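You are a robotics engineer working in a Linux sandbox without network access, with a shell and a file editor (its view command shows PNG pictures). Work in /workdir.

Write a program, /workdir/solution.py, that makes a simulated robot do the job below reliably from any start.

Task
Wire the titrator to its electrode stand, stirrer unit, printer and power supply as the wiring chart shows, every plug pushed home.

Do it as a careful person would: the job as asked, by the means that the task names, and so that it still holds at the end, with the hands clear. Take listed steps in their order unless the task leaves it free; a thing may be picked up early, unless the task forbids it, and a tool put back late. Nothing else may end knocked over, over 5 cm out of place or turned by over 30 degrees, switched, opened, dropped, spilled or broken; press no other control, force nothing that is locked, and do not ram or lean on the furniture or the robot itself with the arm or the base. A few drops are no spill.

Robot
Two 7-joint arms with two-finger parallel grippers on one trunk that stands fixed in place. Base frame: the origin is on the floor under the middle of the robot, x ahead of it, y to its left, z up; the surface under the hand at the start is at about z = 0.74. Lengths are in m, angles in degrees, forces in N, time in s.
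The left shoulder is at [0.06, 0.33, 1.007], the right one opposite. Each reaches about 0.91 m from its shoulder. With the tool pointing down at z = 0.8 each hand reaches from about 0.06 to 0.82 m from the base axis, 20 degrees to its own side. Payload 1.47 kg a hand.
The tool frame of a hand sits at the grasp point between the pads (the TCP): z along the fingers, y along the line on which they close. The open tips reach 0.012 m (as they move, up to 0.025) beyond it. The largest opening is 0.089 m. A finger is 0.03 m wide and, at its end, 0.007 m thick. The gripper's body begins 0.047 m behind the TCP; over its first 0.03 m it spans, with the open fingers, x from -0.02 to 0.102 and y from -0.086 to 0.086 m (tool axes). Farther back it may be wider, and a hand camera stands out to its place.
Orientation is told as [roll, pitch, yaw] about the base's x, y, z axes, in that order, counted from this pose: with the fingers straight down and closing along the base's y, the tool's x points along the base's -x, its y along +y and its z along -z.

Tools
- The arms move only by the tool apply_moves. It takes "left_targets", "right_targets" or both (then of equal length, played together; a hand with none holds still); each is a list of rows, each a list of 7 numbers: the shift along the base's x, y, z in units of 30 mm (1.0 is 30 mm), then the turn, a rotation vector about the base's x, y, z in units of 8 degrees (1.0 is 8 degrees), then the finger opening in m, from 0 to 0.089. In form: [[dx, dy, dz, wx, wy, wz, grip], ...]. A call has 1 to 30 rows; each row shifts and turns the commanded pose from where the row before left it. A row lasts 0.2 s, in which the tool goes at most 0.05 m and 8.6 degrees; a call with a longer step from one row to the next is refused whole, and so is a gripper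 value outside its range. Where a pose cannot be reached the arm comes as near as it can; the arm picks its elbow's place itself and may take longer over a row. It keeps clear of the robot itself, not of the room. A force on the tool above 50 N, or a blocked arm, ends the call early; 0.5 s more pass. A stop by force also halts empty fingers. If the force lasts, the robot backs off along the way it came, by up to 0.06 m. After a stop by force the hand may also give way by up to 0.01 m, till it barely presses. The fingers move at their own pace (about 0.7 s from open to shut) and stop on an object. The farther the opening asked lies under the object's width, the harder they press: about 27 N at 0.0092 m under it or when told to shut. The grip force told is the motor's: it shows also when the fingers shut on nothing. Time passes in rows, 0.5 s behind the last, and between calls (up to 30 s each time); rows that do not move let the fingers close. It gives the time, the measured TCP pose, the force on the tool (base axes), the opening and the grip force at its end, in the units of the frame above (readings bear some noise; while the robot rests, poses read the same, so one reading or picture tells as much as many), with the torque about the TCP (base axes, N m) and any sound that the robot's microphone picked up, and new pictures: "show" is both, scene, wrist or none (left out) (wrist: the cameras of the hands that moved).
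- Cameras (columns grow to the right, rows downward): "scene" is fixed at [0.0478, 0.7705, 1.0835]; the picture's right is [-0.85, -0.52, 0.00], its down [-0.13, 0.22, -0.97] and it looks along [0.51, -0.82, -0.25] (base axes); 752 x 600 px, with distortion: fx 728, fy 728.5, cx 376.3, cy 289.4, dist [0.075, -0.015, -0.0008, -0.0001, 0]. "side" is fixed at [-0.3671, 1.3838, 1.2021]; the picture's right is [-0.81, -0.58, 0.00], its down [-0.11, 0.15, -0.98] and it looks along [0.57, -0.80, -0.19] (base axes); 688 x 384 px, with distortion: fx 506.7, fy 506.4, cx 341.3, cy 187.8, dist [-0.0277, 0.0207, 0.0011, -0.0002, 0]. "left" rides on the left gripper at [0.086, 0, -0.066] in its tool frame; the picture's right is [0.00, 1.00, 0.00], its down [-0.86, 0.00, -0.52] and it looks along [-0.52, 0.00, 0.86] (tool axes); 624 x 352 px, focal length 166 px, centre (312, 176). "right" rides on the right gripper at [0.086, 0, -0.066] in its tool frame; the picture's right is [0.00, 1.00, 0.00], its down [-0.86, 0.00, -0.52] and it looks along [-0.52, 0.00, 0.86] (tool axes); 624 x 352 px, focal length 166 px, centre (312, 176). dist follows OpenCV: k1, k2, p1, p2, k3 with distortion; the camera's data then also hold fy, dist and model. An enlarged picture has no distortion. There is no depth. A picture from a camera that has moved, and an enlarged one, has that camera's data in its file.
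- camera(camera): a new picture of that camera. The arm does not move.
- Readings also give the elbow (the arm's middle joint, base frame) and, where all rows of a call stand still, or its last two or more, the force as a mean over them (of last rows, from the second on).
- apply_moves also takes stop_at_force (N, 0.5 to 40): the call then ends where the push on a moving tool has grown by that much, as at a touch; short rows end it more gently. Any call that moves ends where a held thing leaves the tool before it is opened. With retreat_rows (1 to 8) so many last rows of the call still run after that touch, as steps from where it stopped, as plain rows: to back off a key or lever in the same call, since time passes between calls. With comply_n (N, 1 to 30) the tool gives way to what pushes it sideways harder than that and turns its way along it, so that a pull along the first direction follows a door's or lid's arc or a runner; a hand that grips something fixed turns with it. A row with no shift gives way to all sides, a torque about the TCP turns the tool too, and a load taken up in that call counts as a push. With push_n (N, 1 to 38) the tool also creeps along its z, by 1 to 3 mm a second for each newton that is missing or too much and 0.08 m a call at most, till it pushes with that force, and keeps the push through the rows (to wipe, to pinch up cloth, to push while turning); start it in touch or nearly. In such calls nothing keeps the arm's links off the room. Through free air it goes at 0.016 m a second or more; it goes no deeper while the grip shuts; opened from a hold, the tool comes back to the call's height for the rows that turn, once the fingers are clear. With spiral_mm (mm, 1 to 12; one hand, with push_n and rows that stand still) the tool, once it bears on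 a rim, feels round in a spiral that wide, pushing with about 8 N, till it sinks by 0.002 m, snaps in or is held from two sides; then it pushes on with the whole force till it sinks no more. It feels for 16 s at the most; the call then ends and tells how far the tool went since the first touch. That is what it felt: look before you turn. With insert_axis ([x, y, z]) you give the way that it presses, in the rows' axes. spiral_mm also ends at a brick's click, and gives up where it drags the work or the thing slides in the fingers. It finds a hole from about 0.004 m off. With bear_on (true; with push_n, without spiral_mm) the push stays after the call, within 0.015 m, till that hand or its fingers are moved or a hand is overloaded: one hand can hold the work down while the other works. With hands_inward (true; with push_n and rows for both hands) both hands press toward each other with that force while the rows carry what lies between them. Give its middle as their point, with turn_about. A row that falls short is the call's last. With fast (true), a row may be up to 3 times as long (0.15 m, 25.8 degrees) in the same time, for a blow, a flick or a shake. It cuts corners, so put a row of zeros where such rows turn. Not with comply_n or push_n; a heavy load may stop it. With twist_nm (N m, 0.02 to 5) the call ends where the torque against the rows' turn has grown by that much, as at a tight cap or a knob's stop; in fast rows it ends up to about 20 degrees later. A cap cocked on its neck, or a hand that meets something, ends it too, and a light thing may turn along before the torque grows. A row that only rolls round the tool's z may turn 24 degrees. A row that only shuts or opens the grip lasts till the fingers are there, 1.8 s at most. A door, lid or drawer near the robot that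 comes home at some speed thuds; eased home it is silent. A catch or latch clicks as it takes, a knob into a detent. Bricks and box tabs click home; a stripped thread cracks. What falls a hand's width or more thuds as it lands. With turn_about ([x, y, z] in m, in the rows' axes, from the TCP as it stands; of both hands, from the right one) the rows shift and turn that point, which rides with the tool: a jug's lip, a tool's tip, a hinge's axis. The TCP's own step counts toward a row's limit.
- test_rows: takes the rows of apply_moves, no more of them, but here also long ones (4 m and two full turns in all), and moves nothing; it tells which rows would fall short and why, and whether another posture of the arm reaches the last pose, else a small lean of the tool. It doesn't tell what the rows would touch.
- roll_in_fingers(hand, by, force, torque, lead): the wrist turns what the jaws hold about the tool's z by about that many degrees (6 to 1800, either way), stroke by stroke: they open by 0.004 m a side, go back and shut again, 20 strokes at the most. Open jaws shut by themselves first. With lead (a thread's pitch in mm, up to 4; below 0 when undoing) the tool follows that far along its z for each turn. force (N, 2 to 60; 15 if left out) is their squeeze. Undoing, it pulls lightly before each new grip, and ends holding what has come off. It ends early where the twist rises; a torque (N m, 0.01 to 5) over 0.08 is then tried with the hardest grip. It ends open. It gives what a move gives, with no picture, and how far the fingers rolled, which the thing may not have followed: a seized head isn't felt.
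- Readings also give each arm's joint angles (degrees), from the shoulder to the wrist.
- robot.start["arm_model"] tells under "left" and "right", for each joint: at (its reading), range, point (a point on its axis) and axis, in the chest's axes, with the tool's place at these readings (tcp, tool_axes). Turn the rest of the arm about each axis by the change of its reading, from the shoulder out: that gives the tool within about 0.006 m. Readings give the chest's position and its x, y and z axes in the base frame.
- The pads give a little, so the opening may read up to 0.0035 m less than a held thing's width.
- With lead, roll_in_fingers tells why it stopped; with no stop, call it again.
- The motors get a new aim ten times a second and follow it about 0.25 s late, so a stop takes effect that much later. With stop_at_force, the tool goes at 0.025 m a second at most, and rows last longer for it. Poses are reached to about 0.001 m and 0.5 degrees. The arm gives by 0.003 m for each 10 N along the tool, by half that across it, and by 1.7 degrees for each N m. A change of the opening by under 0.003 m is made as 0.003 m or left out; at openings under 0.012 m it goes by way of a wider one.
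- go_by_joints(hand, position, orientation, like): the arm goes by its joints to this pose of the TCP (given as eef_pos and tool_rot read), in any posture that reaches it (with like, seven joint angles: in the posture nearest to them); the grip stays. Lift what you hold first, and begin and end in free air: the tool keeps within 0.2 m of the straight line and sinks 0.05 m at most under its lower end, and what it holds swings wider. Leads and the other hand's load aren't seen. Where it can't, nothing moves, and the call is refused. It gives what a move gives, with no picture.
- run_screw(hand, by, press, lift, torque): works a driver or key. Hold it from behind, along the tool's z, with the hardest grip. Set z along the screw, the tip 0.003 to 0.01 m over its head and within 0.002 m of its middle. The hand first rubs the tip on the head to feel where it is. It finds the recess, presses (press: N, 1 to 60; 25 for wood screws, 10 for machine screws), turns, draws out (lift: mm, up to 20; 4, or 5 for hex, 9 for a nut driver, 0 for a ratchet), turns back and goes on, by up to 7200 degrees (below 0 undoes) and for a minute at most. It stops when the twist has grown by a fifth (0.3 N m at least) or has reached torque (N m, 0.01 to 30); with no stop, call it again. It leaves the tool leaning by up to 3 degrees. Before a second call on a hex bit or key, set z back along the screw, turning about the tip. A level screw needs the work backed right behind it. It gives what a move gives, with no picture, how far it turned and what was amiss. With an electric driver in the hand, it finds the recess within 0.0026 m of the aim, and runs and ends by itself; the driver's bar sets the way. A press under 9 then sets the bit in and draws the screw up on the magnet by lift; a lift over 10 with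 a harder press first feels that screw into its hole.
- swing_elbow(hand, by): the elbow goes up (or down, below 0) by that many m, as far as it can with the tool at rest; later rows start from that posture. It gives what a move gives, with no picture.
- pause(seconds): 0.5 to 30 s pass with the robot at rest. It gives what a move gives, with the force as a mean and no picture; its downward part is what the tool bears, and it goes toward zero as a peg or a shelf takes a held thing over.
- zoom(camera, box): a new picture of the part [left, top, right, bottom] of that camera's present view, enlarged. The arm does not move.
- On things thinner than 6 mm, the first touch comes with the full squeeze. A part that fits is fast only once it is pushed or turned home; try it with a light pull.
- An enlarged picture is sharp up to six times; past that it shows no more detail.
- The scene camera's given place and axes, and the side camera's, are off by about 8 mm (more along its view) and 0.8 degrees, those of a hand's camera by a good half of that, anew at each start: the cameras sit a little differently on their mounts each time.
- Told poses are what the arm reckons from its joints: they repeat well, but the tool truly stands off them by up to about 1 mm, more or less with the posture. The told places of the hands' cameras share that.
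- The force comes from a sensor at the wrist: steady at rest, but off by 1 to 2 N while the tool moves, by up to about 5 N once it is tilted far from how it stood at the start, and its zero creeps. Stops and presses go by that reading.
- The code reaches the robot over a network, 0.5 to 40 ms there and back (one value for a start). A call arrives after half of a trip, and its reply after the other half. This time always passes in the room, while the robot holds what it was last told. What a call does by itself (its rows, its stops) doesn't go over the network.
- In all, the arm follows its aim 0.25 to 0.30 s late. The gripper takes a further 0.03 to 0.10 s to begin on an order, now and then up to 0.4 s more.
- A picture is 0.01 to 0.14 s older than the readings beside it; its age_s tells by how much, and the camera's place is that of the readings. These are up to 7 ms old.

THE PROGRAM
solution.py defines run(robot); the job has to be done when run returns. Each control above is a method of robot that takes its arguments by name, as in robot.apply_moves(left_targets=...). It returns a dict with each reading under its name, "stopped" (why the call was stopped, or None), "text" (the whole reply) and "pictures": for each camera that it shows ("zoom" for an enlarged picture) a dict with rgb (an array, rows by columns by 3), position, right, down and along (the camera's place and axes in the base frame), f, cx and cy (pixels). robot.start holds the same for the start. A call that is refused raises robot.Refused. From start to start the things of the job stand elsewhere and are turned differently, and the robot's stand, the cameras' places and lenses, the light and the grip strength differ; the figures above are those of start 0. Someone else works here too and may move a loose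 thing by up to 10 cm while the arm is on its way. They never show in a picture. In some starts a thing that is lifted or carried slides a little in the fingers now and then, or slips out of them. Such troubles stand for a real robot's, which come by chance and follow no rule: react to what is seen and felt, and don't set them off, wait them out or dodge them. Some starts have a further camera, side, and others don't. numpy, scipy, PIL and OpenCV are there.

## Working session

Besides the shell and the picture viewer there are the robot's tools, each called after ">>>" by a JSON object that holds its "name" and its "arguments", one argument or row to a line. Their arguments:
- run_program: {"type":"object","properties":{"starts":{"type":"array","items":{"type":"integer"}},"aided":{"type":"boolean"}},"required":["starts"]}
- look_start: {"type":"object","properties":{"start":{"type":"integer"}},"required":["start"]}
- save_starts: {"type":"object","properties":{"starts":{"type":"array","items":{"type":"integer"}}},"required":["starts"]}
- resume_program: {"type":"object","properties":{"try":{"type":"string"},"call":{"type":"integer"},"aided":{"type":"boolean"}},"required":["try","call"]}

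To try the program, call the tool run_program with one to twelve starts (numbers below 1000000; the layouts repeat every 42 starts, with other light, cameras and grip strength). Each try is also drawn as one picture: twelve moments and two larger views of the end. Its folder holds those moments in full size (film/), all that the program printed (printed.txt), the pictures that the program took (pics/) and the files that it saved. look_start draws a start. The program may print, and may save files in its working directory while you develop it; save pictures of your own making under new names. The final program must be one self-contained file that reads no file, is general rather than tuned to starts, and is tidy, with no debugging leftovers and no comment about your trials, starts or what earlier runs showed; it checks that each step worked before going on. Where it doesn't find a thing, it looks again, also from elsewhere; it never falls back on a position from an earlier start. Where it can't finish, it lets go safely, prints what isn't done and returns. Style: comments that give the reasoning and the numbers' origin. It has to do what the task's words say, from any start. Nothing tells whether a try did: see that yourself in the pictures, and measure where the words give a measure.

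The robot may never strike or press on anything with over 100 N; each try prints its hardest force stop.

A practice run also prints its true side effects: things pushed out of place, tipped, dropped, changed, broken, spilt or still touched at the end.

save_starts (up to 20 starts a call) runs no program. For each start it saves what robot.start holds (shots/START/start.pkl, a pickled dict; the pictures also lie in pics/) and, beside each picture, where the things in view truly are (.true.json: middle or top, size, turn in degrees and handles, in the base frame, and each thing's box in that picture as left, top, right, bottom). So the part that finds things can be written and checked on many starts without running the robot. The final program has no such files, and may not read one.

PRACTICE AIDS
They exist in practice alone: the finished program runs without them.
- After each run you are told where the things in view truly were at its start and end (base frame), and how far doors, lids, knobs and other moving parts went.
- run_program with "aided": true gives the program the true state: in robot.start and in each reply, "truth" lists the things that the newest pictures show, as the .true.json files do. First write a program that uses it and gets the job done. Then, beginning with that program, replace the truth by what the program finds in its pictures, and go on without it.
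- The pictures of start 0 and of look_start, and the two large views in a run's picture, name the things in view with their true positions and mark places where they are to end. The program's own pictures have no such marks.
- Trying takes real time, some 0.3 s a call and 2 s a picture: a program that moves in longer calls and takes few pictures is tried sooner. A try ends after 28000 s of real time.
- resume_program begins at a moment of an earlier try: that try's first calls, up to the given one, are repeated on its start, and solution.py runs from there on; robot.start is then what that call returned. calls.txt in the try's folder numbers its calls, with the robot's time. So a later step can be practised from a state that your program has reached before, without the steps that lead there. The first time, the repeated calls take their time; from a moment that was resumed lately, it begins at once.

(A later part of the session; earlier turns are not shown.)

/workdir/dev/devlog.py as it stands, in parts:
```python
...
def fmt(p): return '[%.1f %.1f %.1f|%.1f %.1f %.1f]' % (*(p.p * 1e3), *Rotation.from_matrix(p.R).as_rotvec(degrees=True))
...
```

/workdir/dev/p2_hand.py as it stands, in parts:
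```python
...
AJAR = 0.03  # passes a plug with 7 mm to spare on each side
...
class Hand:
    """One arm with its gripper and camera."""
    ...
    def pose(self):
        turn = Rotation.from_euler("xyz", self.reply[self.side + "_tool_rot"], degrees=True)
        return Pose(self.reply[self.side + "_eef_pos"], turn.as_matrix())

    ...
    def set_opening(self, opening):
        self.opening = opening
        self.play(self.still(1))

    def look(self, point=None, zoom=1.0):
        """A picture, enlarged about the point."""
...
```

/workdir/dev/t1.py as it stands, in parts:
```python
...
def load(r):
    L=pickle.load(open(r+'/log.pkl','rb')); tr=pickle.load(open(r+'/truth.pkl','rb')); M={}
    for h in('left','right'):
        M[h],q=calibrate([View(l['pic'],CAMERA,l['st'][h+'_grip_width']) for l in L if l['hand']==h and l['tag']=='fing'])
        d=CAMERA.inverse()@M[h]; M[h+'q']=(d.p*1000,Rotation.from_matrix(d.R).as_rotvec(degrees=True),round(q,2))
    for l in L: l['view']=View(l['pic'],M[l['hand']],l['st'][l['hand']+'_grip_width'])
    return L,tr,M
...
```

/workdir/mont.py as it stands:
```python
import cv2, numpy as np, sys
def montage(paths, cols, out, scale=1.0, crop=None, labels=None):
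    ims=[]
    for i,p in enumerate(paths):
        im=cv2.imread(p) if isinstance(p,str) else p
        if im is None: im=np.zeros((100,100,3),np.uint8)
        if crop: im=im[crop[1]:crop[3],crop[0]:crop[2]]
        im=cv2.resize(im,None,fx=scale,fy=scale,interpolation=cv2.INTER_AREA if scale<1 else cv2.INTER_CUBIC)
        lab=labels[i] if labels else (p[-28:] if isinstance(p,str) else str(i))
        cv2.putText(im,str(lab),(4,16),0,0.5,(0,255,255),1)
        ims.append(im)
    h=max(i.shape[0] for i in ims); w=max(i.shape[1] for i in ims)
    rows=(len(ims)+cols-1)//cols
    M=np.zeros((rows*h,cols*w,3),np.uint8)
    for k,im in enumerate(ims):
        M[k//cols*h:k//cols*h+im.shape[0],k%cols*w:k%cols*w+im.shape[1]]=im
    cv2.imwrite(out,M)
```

```bash
cd /workdir && python3 - <<'E'
import pickle
c=pickle.load(open('runs/026_start92/calls.pkl','rb'))
for i in (240,241,242,243,246):
    print(i,c[i][0], str(c[i][1])[:200]); print(c[i][2]['text']); print()
E
cat runs/026_start92/printed.txt | head -20; grep -n "^\[2[2-5]" runs/026_start92/dbg.txt | head -40; rm -f v/m1.png; python3 dev/rp.py 026_start92 "[230,236,239,247,249]" 1.0
```

```text
240 apply_moves {'right_targets': [[0.868821846300912, 0.19998329671738388, 0.07666666666666193, -0.032684143482438324, -0.022231673644795072, -0.027901013669232644, 0.03]]}
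time: 450.9
left_eef_pos: [0.3293, 0.501, 1.0814]
left_tool_rot: [0.0, -0.1, 44.8]
left_force: [-0.5, 0.1, 0.5]
left_ft_torque: [-0.02, -0.07, -0.01]
left_grip_width: 0.0301
left_gripper_force: 0.1
left_joint angles: [38.6, -52.0, -42.9, 124.0, -32.8, 97.6, -131.3]
left_elbow: [-0.0789, 0.487, 1.218]
right_eef_pos: [0.3976, -0.3145, 0.8194]
right_tool_rot: [-0.2, -0.2, -74.2]
right_force: [0.3, -0.1, -0.2]
right_ft_torque: [0.01, 0.02, 0.01]
right_grip_width: 0.0301
right_gripper_force: 0.2
right_joint angles: [41.8, -11.9, -40.7, 154.4, -13.8, 35.6, -92.8]
right_elbow: [0.067, -0.3702, 1.3019]
right joints allow a turn about the tool's z of: [280.0, -120.0]
chest position: [-0.0, -0.0, 1.007]
chest axes: [[1.0, 0.0, 0.0], [0.0, 1.0, 0.0001], [0.0, -0.0001, 1.0]]

241 apply_moves {'right_targets': [[0.001102730787614035, 0.0012479120896730553, -0.16625000000000068, 0.0038554883405870137, -0.002160191529405252, -0.0019155868809927962, 0.03], [0.001102730787614035, 0.00124791208
time: 455.1
left_eef_pos: [0.3295, 0.5012, 1.0813]
left_tool_rot: [0.0, 0.0, 44.8]
left_force: [-0.1, 0.1, 0.3]
left_ft_torque: [-0.01, 0.0, 0.0]
left_grip_width: 0.0301
left_gripper_force: 0.1
left_joint angles: [38.6, -51.9, -42.9, 124.0, -32.8, 97.6, -131.3]
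left_elbow: [-0.0789, 0.487, 1.218]
right_eef_pos: [0.3669, -0.3229, 0.7695]
right_tool_rot: [0.3, -0.2, -74.1]
right_force: [0.1, -0.1, -0.1]
right_ft_torque: [0.02, 0.0, 0.02]
right_grip_width: 0.0301
right_gripper_force: 0.1
right_joint angles: [41.6, -6.3, -42.9, 162.3, -11.5, 22.4, -96.3]
right_elbow: [0.088, -0.353, 1.302]
right joints allow a turn about the tool's z of: [280.0, -120.0]
chest position: [0.0001, 0.0001, 1.007]
chest axes: [[1.0, 0.0, 0.0], [0.0, 1.0, 0.0], [0.0, 0.0, 1.0]]

242 apply_moves {'right_targets': [[0.0, 0.0, 0.0, 0.0, 0.0, 0.0, 0]]}
time: 456.7
left_eef_pos: [0.3257, 0.4993, 1.0812]
left_tool_rot: [-0.3, 0.4, 44.4]
left_force: [-2.3, 3.0, 1.0]
left_mean force: [-0.07, -0.09, 0.22]
left_ft_torque: [-0.26, -0.23, 0.01]
left_grip_width: 0.0301
left_gripper_force: 0.1
left_joint angles: [38.8, -52.0, -43.2, 124.1, -32.4, 97.8, -131.7]
left_elbow: [-0.079, 0.4881, 1.217]
right_eef_pos: [0.4529, -0.2586, 0.9115]
right_tool_rot: [21.9, 7.6, -70.4]
right_force: [-13.9, 6.4, -0.3]
right_mean force: [2.62, 1.13, 0.61]
right_ft_torque: [-0.48, -1.3, -0.47]
right_grip_width: 0.0756
right_gripper_force: 0.1
right_joint angles: [44.3, -25.4, -39.9, 154.6, -8.1, 26.0, -97.0]
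right_elbow: [0.0191, -0.417, 1.289]
right joints allow a turn about the tool's z of: [310.0, -110.0]
chest position: [-0.0032, -0.001, 1.007]
chest axes: [[1.0, -0.0002, 0.0033], [0.0002, 1.0, 0.0011], [-0.0033, -0.0011, 1.0]]
stops so far: 1, the hardest at 843 N
stopped in row 1 (right hand): the force on the tool passed its limit at 843 N (the readings are from after the stop); the commanded pose is now the measured one

243 apply_moves {'right_targets': [[0.0, 0.0, 0.0, 0.0, 0.0, 0.0, 0.023]]}
time: 457.4
left_eef_pos: [0.3301, 0.4977, 1.0745]
left_tool_rot: [0.4, 1.1, 43.7]
left_force: [-0.6, -1.2, -5.4]
left_mean force: [-1.81, 0.39, 2.57]
left_ft_torque: [0.11, -0.1, -0.03]
left_grip_width: 0.0297
left_gripper_force: 0.0
left_joint angles: [39.2, -51.6, -43.3, 124.6, -32.3, 97.7, -131.7]
left_elbow: [-0.0769, 0.4882, 1.219]
right_eef_pos: [0.4353, -0.2461, 0.9093]
right_tool_rot: [22.7, 6.9, -68.5]
right_force: [-4.7, 4.9, -12.6]
right_mean force: [-8.08, 1.8, -9.1]
right_ft_torque: [0.04, -0.8, -0.11]
right_grip_width: 0.0469
right_gripper_force: 0.1
right_joint angles: [41.0, -29.4, -35.6, 159.0, -10.4, 25.3, -95.4]
right_elbow: [0.0, -0.4231, 1.283]
right joints allow a turn about the tool's z of: [310.0, -110.0]
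chest position: [0.0005, 0.0015, 1.0071]
chest axes: [[1.0, 0.0005, -0.0003], [-0.0005, 1.0, -0.0016], [0.0003, 0.0016, 1.0]]
stops so far: 2, the hardest at 843 N
stopped in row 1 (right hand): the arm was blocked; the commanded pose is now the measured one

246 apply_moves {'right_targets': [[-0.13703006829834996, 0.045296851913101496, 0.19833333333333333, -0.3027860177539885, 0.09792241119231308, 0.8589377862146161, 0.03], [-0.13703006829834996, 0.045296851913101496, 0
time: 459.5
left_eef_pos: [0.3277, 0.502, 1.0819]
left_tool_rot: [-0.6, 0.0, 44.7]
left_force: [-2.2, -0.5, -0.8]
left_ft_torque: [0.1, -0.27, 0.01]
left_grip_width: 0.0301
left_gripper_force: 0.0
left_joint angles: [38.5, -52.3, -42.9, 124.0, -32.5, 97.5, -131.5]
left_elbow: [-0.0808, 0.4869, 1.2169]
right_eef_pos: [0.2269, -0.2367, 0.7779]
right_tool_rot: [-1.4, 11.5, -63.8]
right_force: [-1.9, 1.9, 1.3]
right_ft_torque: [-0.39, -0.27, 0.06]
right_grip_width: 0.0245
right_gripper_force: 1.6
right_joint angles: [42.3, -36.7, -39.0, 181.9, -20.2, 34.7, -88.8]
right_elbow: [-0.023, -0.45, 1.2659]
right joints allow a turn about the tool's z of: [260.0, -110.0]
chest position: [-0.0009, 0.0008, 1.007]
chest axes: [[1.0, 0.0001, 0.0011], [-0.0001, 1.0, -0.0012], [-0.0011, 0.0012, 1.0]]
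stops so far: 5, the hardest at 843 N
stopped in row 1 (right hand): the force on the tool passed its limit at 76 N (the readings are from after the stop); the commanded pose is now the measured one

Not done: the blue lead is not plugged into the printer.
6:[25] plugs red 0.85 [455.1 -48.0 746.5|0.0 0.0 10.0] 46 0.81 [452.0 9.9 746.5|0.0 0.0 10.0] 46 0.80 [459.0 -45.1 746.5|0.0 0.0 10.0] 46 0.79 [449.1 7.0 746.5|0.0 0.0 10.0] 46
7:[25] plugs yellow 0.84 [451.0 249.9 746.5|0.0 0.0 0.0] 46 0.82 [455.0 193.9 746.5|0.0 0.0 0.0] 46
8:[25] plugs blue 0.87 [361.1 -340.0 746.5|0.0 0.0 -20.0] 14 0.86 [381.1 -288.0 746.5|0.0 0.0 -20.0] 46
9:[25] plugs black 0.85 [413.1 -170.0 746.5|0.0 0.0 -20.0] 46 0.84 [432.1 -119.0 746.5|0.0 0.0 -20.0] 46 0.73 [435.0 -116.1 746.5|0.0 0.0 -20.0] 26 0.63 [416.0 -166.1 746.5|0.0 0.0 -20.0] 6
10:[25] uppers swapped False
142:[220] push [4.98 -0.35 0.63] [-6.4 0.19 1.5] 
143:[221] push [6.44 -0.25 0.31] [-13.1 0.27 4.9] 
144:[222] push [10.29 -0.3 0.3] [-7.4 -0.32 -2.2] SNAP
145:[223] eased [10.39 -0.22 0.27] [0.5 0.3 0.7]
146:[223] pushed True 7.40 slid -0.11
147:[230] plugs red 0.86 [427.3 177.1 746.5|0.0 0.0 -80.0] 46
148:[230] plugs yellow 0.75 [483.3 252.1 746.5|0.0 0.0 60.0] 46
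149:[230] plugs blue 0.77 [373.2 -331.3 746.5|0.0 0.0 -70.0] 46
150:[230] plugs black
151:[230] plan 0.23 blu>pri red>tit yel>sti
152:[230] CONNECT blu>pri [373.2 -331.3 746.5|0.0 0.0 -70.0] failures 0 wound 0 goal None
153:[233] right wound False [31. -47. -40. 125. -28. 94. -136.] 
154:[236] above 0.82 [-0.0 0.9 0.0|0.0 0.0 -4.3] 1.00
155:[236] entry [0. 32. 30.] 0 direct 111 solid 0
156:[239] hover [1.3 -4.5 0.0|0.0 0.0 0.0] 1.00
157:[241] down [0.0 -0.2 0.0|0.3 -0.2 0.2] False
158:[242] width 75.60 [64.1 -0.0 -108.0|0.0 0.0 0.0]
159:[245] TROUBLE the blue plug is not squarely in the fingers
160:[249] plugs red 0.86 [427.6 177.6 746.5|0.0 0.0 -80.0] 46
161:[249] plugs yellow 0.74 [483.6 252.6 746.5|0.0 0.0 60.0] 46
162:[249] plugs blue
163:[249] plugs black
164:[249] plan 0.24 red>tit yel>sti
165:[249] CONNECT red>tit [427.6 177.6 746.5|0.0 0.0 -80.0] failures 1 wound 0 goal None
166:[252] right wound False [30. -46. -40. 125. -28. 94. -137.] 
167:[255] above 0.88 [0.5 -0.7 0.0|0.0 0.0 -3.4] 1.00
168:[255] entry [12. 0. 30.] 0 direct 130 solid 0
169:[258] hover [2.4 -4.4 0.0|0.0 0.0 0.1] 1.00
```

View /workdir/v/m1.png

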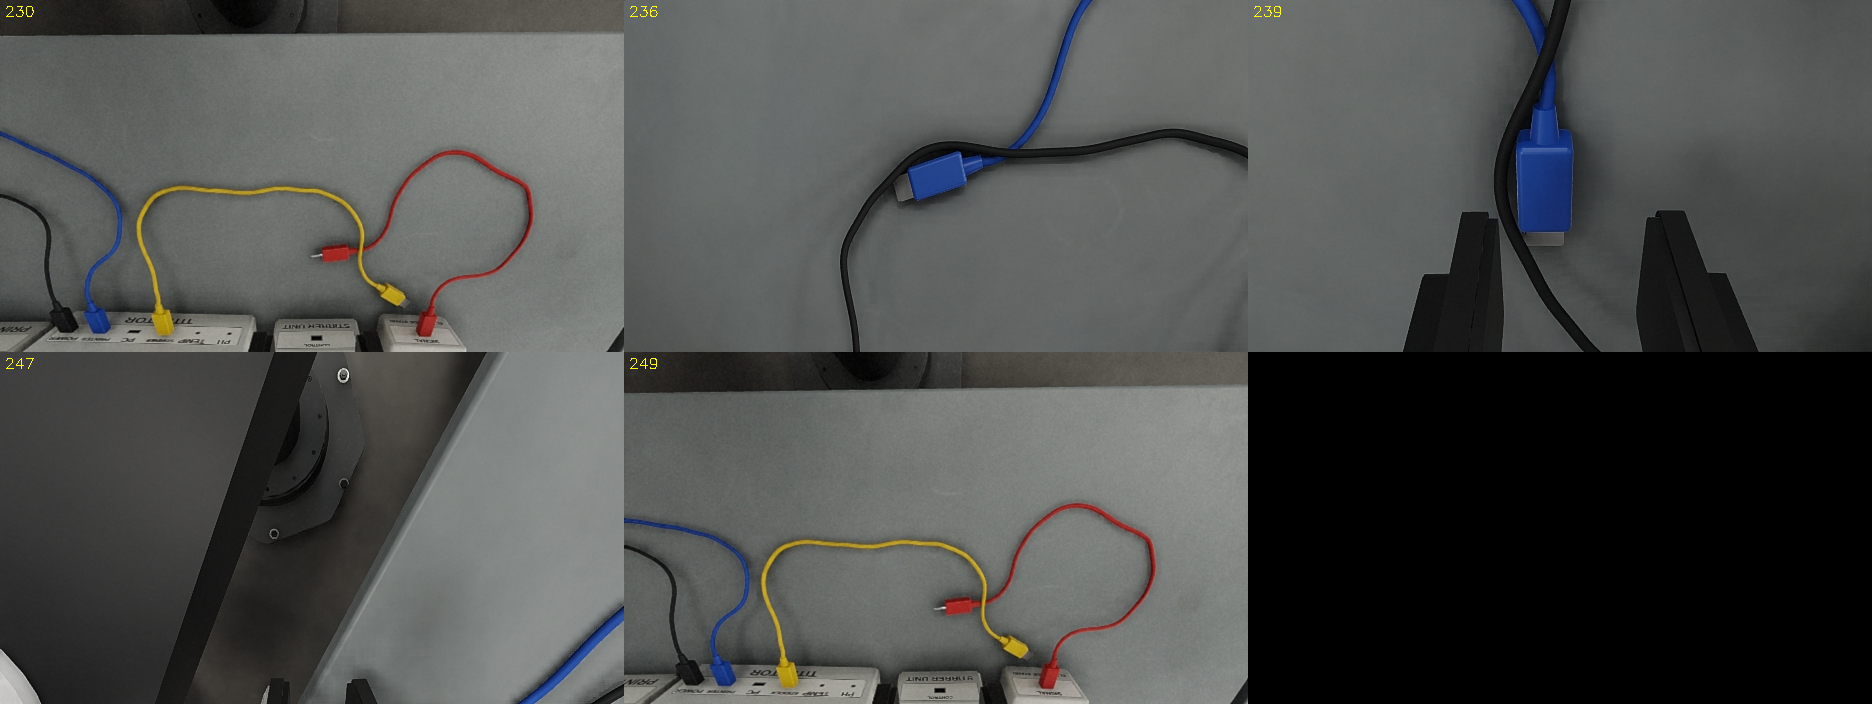

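```bash
cd /workdir && cp solution.py dev/solution_026.py && cat > dev/x6.py <<'E'


def run(robot):
    hand = Hand(robot, "right")
    hand.opening = AJAR
    hand.look(hand.pose([0, 0, 0.02]), 3)
    for o in (0.027, 0.024, 0.021, 0.018, 0.015, 0.0):
        hand.set_opening(o)
        print(o, hand.width, hand.force, hand.reply["right_gripper_force"], fmt(hand.pose), hand.reply["stopped"])
        hand.look(hand.pose([0, 0, 0.02]), 3)
        if hand.reply["stopped"]: break
E
cat dev/p1_vision.py dev/p2_hand.py dev/p3_job.py dev/x6.py dev/devlog.py > solution.py
```

```text
(no output)
```

>>> {"name": "resume_program", "arguments": {
  "try": "026_start92",
  "call": 241,
  "aided": true
}}

```text
start 92: the program ran to its end; ended at 463 s after 13 calls; force stops 0; side effects: tw blue lead b is still touched; tw blue lead is still touched; tw black lead is still touched; picture: runs/027_start92/film.png
truly, at the start (base frame, m): red lead middle [0.342, -0.033, 0.742]; red plug middle [0.448, 0.01, 0.746], turned -84.0 degrees; red plug middle [0.454, -0.046, 0.746], turned -84.0 degrees; yellow lead middle [0.341, 0.217, 0.742]; yellow plug middle [0.448, 0.251, 0.746], turned -87.0 degrees; yellow plug middle [0.451, 0.195, 0.746], turned -87.0 degrees; blue lead middle [0.268, -0.275, 0.742]; blue plug middle [0.377, -0.288, 0.746], turned -111.0 degrees; blue plug middle [0.357, -0.34, 0.746], turned -111.0 degrees; black lead middle [0.317, -0.108, 0.744]; black plug middle [0.429, -0.117, 0.747], turned -106.0 degrees; black plug middle [0.409, -0.168, 0.746], turned -111.0 degrees; printer middle [0.588, -0.255, 0.787], turned -90.0 degrees; titrator middle [0.576, -0.048, 0.821], turned -92.0 degrees; power supply middle [0.588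, -0.38, 0.779], turned -90.0 degrees; stirrer unit middle [0.588, 0.155, 0.779], turned -90.0 degrees
truly, at the end (base frame, m): red lead middle [0.388, 0.313, 0.75]; red plug middle [0.5, 0.286, 0.785], turned -94.0 degrees; red plug middle [0.422, 0.176, 0.746], turned -173.0 degrees; yellow lead middle [0.387, 0.086, 0.751]; yellow plug middle [0.479, 0.253, 0.747], turned -33.0 degrees; yellow plug middle [0.493, -0.026, 0.785], turned -93.0 degrees; blue lead middle [0.351, -0.171, 0.75]; blue plug middle [0.488, -0.102, 0.785], turned -92.0 degrees; blue plug middle [0.388, -0.357, 0.753], turned -142.0 degrees; black lead middle [0.391, -0.258, 0.758]; black plug middle [0.487, -0.14, 0.785], turned -92.0 degrees; black plug middle [0.503, -0.38, 0.785], turned -91.0 degrees; power supply middle [0.588, -0.38, 0.779], turned -90.0 degrees; printer middle [0.588, -0.255, 0.787], turned -90.0 degrees; titrator middle [0.576, -0.048, 0.821], turned -92.0 degrees; electrode stand middle [0.583, 0.28, 0.85], turned -94.0 degrees
0.027 0.0269 [ 0.3 -0.1  0.2] 0.0 [367.1 -322.8 769.5|0.1 -0.4 -74.1] None
0.024 0.0241 [0.4 0.  0.2] 0.1 [367.1 -322.9 769.5|0.1 -0.4 -74.1] None
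0.021 0.0213 [0.5 0.  0. ] 0.2 [367.2 -322.8 769.5|0.1 -0.4 -74.1] None
0.018 0.0196 [0.  0.1 0.2] 3.2 [367.2 -322.9 769.5|0.1 -0.4 -74.1] None
0.015 0.0185 [0.4 0.  0.3] 10.2 [367.3 -322.8 769.5|0.2 -0.4 -74.1] None
0.0 0.0056 [0.  0.5 0. ] 28.5 [367.4 -322.7 769.7|0.2 -0.4 -74.1] None
```

```bash
cd /workdir && rm -f v/m1.png; python3 - <<'E'
import sys; sys.path.insert(0,'dev')
import pickle, numpy as np, cv2
from mont import montage
c=pickle.load(open('runs/027_start92/calls.pkl','rb'))
ims=[];lab=[]
for i,(n,kw,r) in enumerate(c):
    if n=='zoom': ims.append(r['pictures']['zoom']['rgb'][...,::-1].astype(np.uint8)); lab.append(i)
montage(ims,3,'v/m1.png',1,labels=lab)
E
sed -n 1,140p dev/p1_vision.py
```

```text
"""Wire the titrator to its electrode stand, stirrer unit, printer and power supply."""
import itertools
from collections import Counter, namedtuple
from functools import lru_cache

import cv2
import numpy as np
from scipy.ndimage import gaussian_filter1d
from scipy.spatial.transform import Rotation

MM = 0.001
UP = np.array([0.0, 0.0, 1.0])
BENCH = 0.74

# ---------------------------------------------------------------- the equipment
# Sizes are in mm, measured in enlarged pictures of the things themselves.

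# The wiring chart: each lead's unit, and its port on the titrator.
CHART = {
    "red": ("electrode stand", "PH"),
    "yellow": ("stirrer unit", "STIRRER"),
    "blue": ("printer", "PRINTER"),
    "black": ("power supply", "POWER"),
}

# A port has the colour of the plugs that fit it, and its name printed above it
# (letters so wide and high). A unit's name is printed below its ports.
Port = namedtuple("Port", "name fits letters")
Unit = namedtuple("Unit", "width height letters ports")
UNITS = {
    "electrode stand": Unit(90, 70, (67, 5), [Port("SIGNAL", "red", (28, 5.4))]),
    "stirrer unit": Unit(110, 78, (85, 8.3), [Port("CONTROL", "yellow", (30, 4.4))]),
    "titrator": Unit(240, 100, (82, 10.5), [
        Port("PH", "red", (13.5, 6.7)), Port("TEMP", "red", (28.5, 6.7)),
        Port("STIRRER", "yellow", (31, 4.4)), Port("PC", "blue", (14, 6.7)),
        Port("PRINTER", "blue", (31.5, 4.6)), Port("POWER", "black", (31, 5.5))]),
    "printer": Unit(110, 95, (71, 11), [Port("DATA", "blue", (26, 6.9))]),
    "power supply": Unit(90, 78, (68, 6.1), [Port("OUTPUT", "black", (29, 4.8))]),
}
UNIT_DEPTH = 140
PORT_HEIGHT = 46
PORT_PITCH = 36.7

# A plug's metal tip: its length, then its half width and half height or its
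# radius; the same for its hole, which is some 0.3 mm wider all round.
Tip = namedtuple("Tip", "length section hole")
TIPS = {
    "red": Tip(12, (1.75,), (2.05,)),
    "yellow": Tip(11, (5.85, 4.0), (6.23, 4.3)),
    "blue": Tip(7, (6.0, 2.25), (6.31, 2.62)),
    "black": Tip(8, (2.75,), (3.05,)),
}
BODY = np.array([15.0, 8.0, 6.5])  # half length, width and height of any plug's body
BODY_ROUNDING = 2.6
SLEEVE = (10.0, 4.3, 2.9)  # behind the body: length, radius at the body and at the cord
CORD_STEP = 0.01  # m between the points by which a cord is followed


# ---------------------------------------------------------------- geometry

class Pose:
    """A frame: its origin p and its axes, the columns of R."""

    def __init__(self, p=(0, 0, 0), R=np.eye(3)):
        self.p, self.R = np.array(p, float), np.array(R, float)

    def __call__(self, points):
        return np.asarray(points, float) @ self.R.T + self.p

    def __matmul__(self, other):
        return Pose(self(other.p), self.R @ other.R)

    def inverse(self):
        return Pose(-self.R.T @ self.p, self.R.T)

    def moved(self, shift=(0, 0, 0), turn=(0, 0, 0)):
        """Shifted (m) and turned (rotation vector, degrees) in its own axes."""
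        return self @ Pose(shift, rotation(turn))

    def raised(self, by):
        return Pose(self.p + by * UP, self.R)

    @property
    def heading(self):
        return np.degrees(np.arctan2(self.R[1, 0], self.R[0, 0]))


def rotation(vector):
    return cv2.Rodrigues(np.radians(np.array(vector, float)))[0]


def level(position, heading):
    return Pose(position, rotation([0, 0, heading]))


def turn_between(first, second):
    """The rotation vector (degrees, base axes) that turns one pose's axes into the other's."""
    return Rotation.from_matrix(second.R @ first.R.T).as_rotvec(degrees=True)


def length(vectors):
    return np.linalg.norm(vectors, axis=-1)


# The tool's axes when it points straight down. A "hand" pose is the tool's pose
# with these taken out: x ahead, y to the left, z up, as for plugs and faces.
TOOL_DOWN = Pose(R=np.diag([-1.0, 1.0, -1.0]))
# The camera on the hand (axes: right, down, along), from the robot's description.
CAMERA = TOOL_DOWN @ Pose([0.0864, 0, -0.066], [[0, -0.856, -0.517], [1, 0, 0], [0, -0.517, 0.856]])
PICTURE = np.array([624, 352])
FOCAL = 166.2


# ---------------------------------------------------------------- pictures

class View:
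    """A hand camera's picture. `mount` is the camera's true pose on the hand."""

    def __init__(self, picture, mount, opening):
        axes = np.array([picture[k] for k in ("right", "down", "along")], float).T
        told = Pose(picture["position"], Rotation.from_matrix(axes).as_matrix())
        self.hand = told @ CAMERA.inverse()
        self.camera = self.hand @ mount
        self.opening = opening
        self.f = picture["f"]
        self.centre = np.array([picture["cx"], picture["cy"]]) - 0.5  # pixel middles
        self.rgb = np.asarray(picture["rgb"], np.float32)
        self.grey = cv2.cvtColor(self.rgb, cv2.COLOR_RGB2GRAY)

    def project(self, points):
        q = (points - self.camera.p) @ self.camera.R
        return self.centre + self.f * q[..., :2] / np.maximum(q[..., 2:], MM)

    def on_plane(self, pixels, height):
        """Where the pixels' rays meet the level plane at that height."""
        q = (np.asarray(pixels, float) - self.centre) / self.f
        rays = np.concatenate([q, np.ones_like(q[..., :1])], -1) @ self.camera.R.T
        return self.camera.p + rays * (height - self.camera.p[2]) / np.minimum(rays[..., 2:], -1e-3)

    def pixels_per_mm(self, point):
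```

View /workdir/v/m1.png

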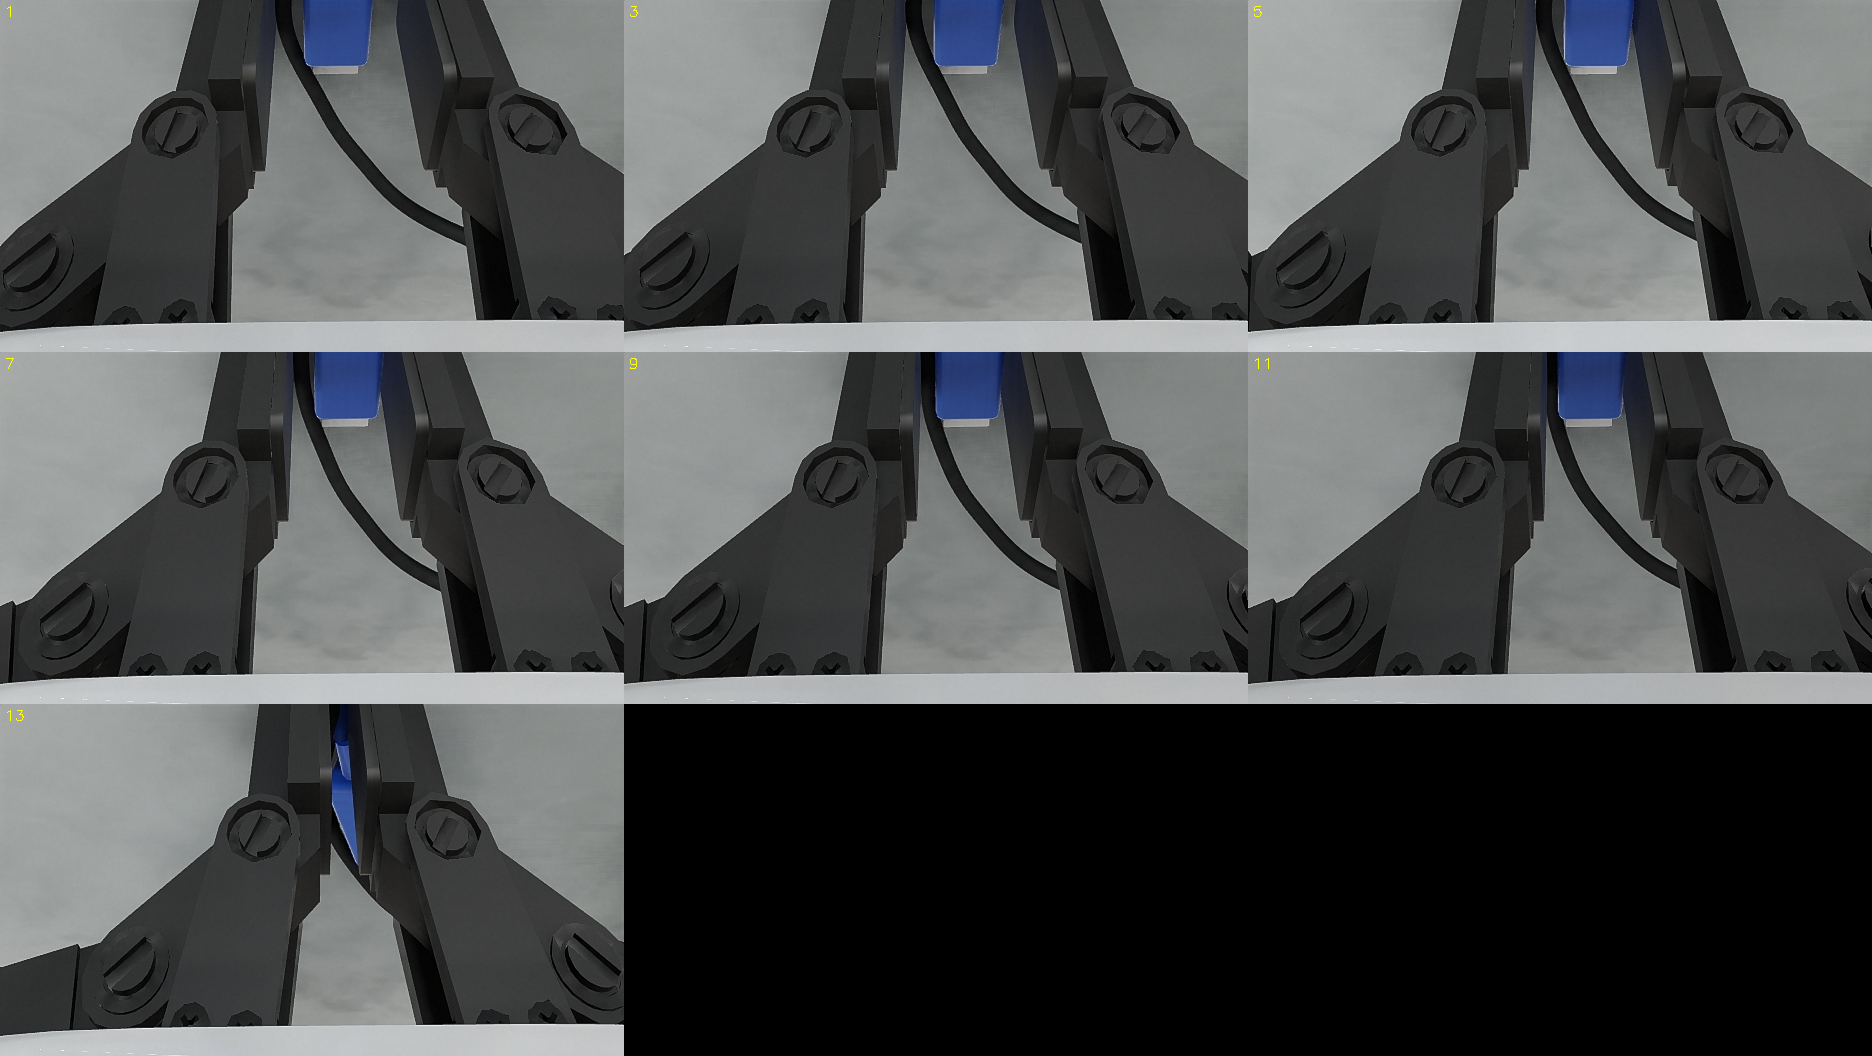

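```bash
cd /workdir && grep -h " width " runs/0{1[5-9],2[0-6]}_*/dbg.txt | awk '{print $3}' | sort -n | uniq -c | tr '\n' ';'; echo; grep -h " pinched " runs/0{1[5-9],2[0-6]}_*/dbg.txt | awk '{print $3}' | sort -n | uniq -c | tr '\n' ';'; echo; grep -n "^\[3[2-9]\|^\[4[0-7]" runs/026_start92/dbg.txt | grep -v "push \|plugs " | cut -c1-200 | head -90
```

```text
      1 0.00;      1 4.30;      1 5.80;      1 13.20;      1 13.30;     46 15.80;     92 15.90;    348 16.00;     82 16.10;      2 16.30;      4 16.40;      5 16.50;      1 17.30;      1 18.30;      1 19.20;      1 19.50;      1 20.10;      7 20.40;      1 75.60;
      3 0.00;      1 1.50;      1 2.10;      1 2.30;      2 2.80;      4 2.90;      4 3.00;      5 3.10;     11 3.20;      2 3.30;     10 3.50;     17 3.60;      7 3.70;      1 4.30;      1 4.80;      1 4.90;
19:[33] above 0.73 [1.3 2.0 0.0|0.0 0.0 3.5] 0.97
20:[33] entry [0. 0. 30.] 0 direct 0 solid 0
21:[36] hover [-2.3 -1.1 0.0|0.0 0.0 0.2] 1.00
22:[38] down [0.2 -0.4 0.1|-0.1 -0.0 0.2] False
23:[39] width 16.10 [10.9 0.0 -19.6|0.0 0.0 0.0]
24:[42] hold 16.10 [10.7 0.1 -19.5|-0.1 0.9 -0.0] 0.96
25:[44] face titrator 0.87 fit [-9.5 -4.6 2.2|-0.1 -0.2 0.6] 1.00
26:[47] hold 16.10 [10.8 0.1 -19.4|-0.1 0.1 -0.2] 0.93
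27:[47] lineup face [-0.5 1.5 -2.5|0.0 0.0 0.0] 1.00
213:[321] plan 0.00 blu>pri
214:[321] CONNECT blu>pri [375.8 -367.2 746.5|-0.0 -0.0 -110.0] failures 1 wound 0 goal None
215:[324] right wound False [30. -46. -40. 125. -28. 93. -137.] 
216:[327] above 0.80 [0.4 -0.5 0.0|0.0 0.0 4.3] 0.95
217:[327] entry [36. 0. 30.] 34 direct 197 solid 0
218:[330] hover [4.7 -4.3 0.0|0.0 0.0 -0.1] 0.43
219:[332] down [0.1 0.9 -0.3|0.0 -0.2 0.1] False
220:[333] width 16.40 [10.7 -0.0 -22.8|0.0 0.0 0.0]
221:[337] hold 16.40 [-11.7 -0.1 -22.9|-0.1 0.5 0.1] 0.45
222:[337] lay down [415.9 -253.6 746.5|0.0 0.0 0.0]
223:[343] TROUBLE the blue plug has slid in the fingers
228:[347] plan 0.00 blu>pri
229:[347] CONNECT blu>pri [482.9 -279.5 746.5|0.0 0.0 -40.0] failures 2 wound 0 goal None
230:[350] right wound False [30. -46. -40. 125. -28. 93. -137.] 
231:[353] above 0.89 [1.0 0.1 0.0|0.0 0.0 3.5] 1.00
232:[353] entry None None direct 0 solid 0
233:[357] right wound False [30. -46. -40. 125. -28. 93. -137.] 
234:[359] DRAW right blu>pri [482.9 -279.5 746.5|0.0 0.0 -40.0] wound 0 at 2 cost 8 [447.0 -252.9 765.0|0.0 0.0 -16.0] to [375.89 -242.92 746.5]
235:[363] down [0.2 0.2 0.0|0.2 -0.1 -0.4] True
236:[364] pinched 2.80
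237:[365] drawn [376.0 -243.4 769.0|0.0 0.3 -15.9] 2.80 
238:[369] TROUBLE there is no room beside the blue plug
243:[373] plan 0.00 blu>pri
244:[373] CONNECT blu>pri [461.6 -279.2 746.5|0.0 0.0 -30.0] failures 3 wound 0 goal None
245:[376] right wound False [30. -46. -40. 125. -27. 93. -137.] 
246:[379] above 0.94 [-0.1 0.1 0.0|0.0 0.0 0.1] 1.00
247:[379] entry [0. 0. 30.] 0 direct 0 solid 0
248:[382] hover [-0.8 -2.2 0.0|0.0 0.0 0.2] 0.80
249:[384] down [0.1 0.1 0.1|-0.1 -0.1 -0.1] False
250:[385] width 16.10 [11.0 -0.0 -20.7|0.0 0.0 0.0]
251:[388] hold 16.10 [12.9 0.3 -21.0|-0.1 5.9 -0.5] 0.98
252:[388] lay down [405.9 -200.5 746.5|0.0 0.0 0.0]
253:[394] TROUBLE the blue plug is tilted in the fingers
258:[401] face titrator 0.70 fit [-0.3 -1.2 4.0|-0.1 -0.2 0.1] 1.00
259:[401] inspect yel>tit -1.07 1.00
260:[403] face titrator 0.70 fit [0.7 2.4 -0.2|-0.0 0.1 -0.0] 1.00
261:[403] inspect red>tit -0.97 1.00
262:[405] face stirrer unit 0.60 fit [0.3 1.4 2.7|-0.1 -0.1 -0.2] 1.00
263:[405] inspect yel>sti -0.51 1.00
264:[407] face electrode stand 0.70 fit [0.4 1.2 2.9|0.0 0.1 -0.4] 1.00
265:[407] inspect red>ele -0.47 1.00
266:[409] right wound False [30. -46. -40. 125. -28. 93. -137.] 
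267:[411] face power supply 0.75 fit [2.1 0.9 1.0|-0.0 0.0 0.3] 1.00
268:[411] inspect bla>pow 1.53 0.58
269:[413] face power supply 0.76 fit [-0.0 -1.7 0.5|0.0 -0.0 -0.7] 1.00
270:[413] inspect bla>pow 1.90 0.66
271:[415] face power supply 0.72 fit [-0.0 1.8 -0.1|0.0 0.0 0.6] 1.00
272:[415] inspect bla>pow 1.86 0.98
273:[419] pulled 16.10 [-30.3 0.6 0.0|0.4 -0.2 0.3] True
274:[419] lay down [406.3 -338.1 746.5|0.0 0.0 0.0]
275:[427] face printer 0.86 fit [-2.7 0.2 1.6|0.0 0.2 0.1] 0.95
276:[427] inspect blu>pri -0.00 0.00
277:[429] face printer 0.87 fit [-0.1 -1.8 -0.3|-0.1 0.0 -0.2] 0.99
278:[429] inspect blu>pri -0.00 0.00
279:[431] face printer 0.88 fit [-0.2 1.9 0.6|0.1 -0.1 0.4] 0.94
280:[431] inspect blu>pri -0.00 0.00
281:[433] face titrator 0.72 fit [-1.3 -7.1 -1.7|0.1 -0.1 0.1] 1.00
282:[433] inspect bla>tit -0.04 0.72
283:[435] face titrator 0.73 fit [0.4 1.7 0.2|-0.0 0.0 -0.0] 1.00
284:[435] inspect blu>tit -0.85 1.00
289:[439] plan 0.00 bla>pow
290:[439] CONNECT bla>pow [411.2 -335.4 746.5|0.0 0.0 -20.0] failures 0 wound 0 goal None
291:[442] right wound False [30. -46. -40. 125. -28. 93. -137.] 
292:[445] above 0.73 [1.3 0.6 0.0|0.0 0.0 -3.8] 0.98
293:[445] entry [0. 0. 30.] 0 direct 0 solid 0
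294:[448] hover [-1.2 -1.5 0.0|0.0 0.0 0.1] 0.96
295:[450] down [0.4 -0.7 -0.2|-0.1 -0.4 -0.1] False
296:[451] width 16.10 [10.4 0.0 -20.4|0.0 0.0 0.0]
297:[454] hold 16.10 [9.4 0.1 -20.1|-0.1 -0.3 -0.0] 0.96
298:[456] face power supply 0.85 fit [-1.4 0.9 -0.3|0.0 -0.0 -0.7] 1.00
299:[459] hold 16.10 [9.4 0.0 -20.1|-0.1 -0.1 -0.1] 1.00
300:[459] lineup face [-1.9 -1.1 -1.2|0.0 0.0 0.0] 1.00
301:[463] touch [0.75 -0.3 -0.28] [-0.59 -1.01 0.7]
306:[468] eased [9.37 -0.43 -0.24] [-0.59 -0.51 -0.6]
307:[468] pushed True 7.49 slid -1.13
312:[478] face titrator 0.71 fit [0.3 3.0 1.9|-0.1 -0.1 -0.1] 1.00
313:[478] inspect yel>tit -0.98 1.00
```

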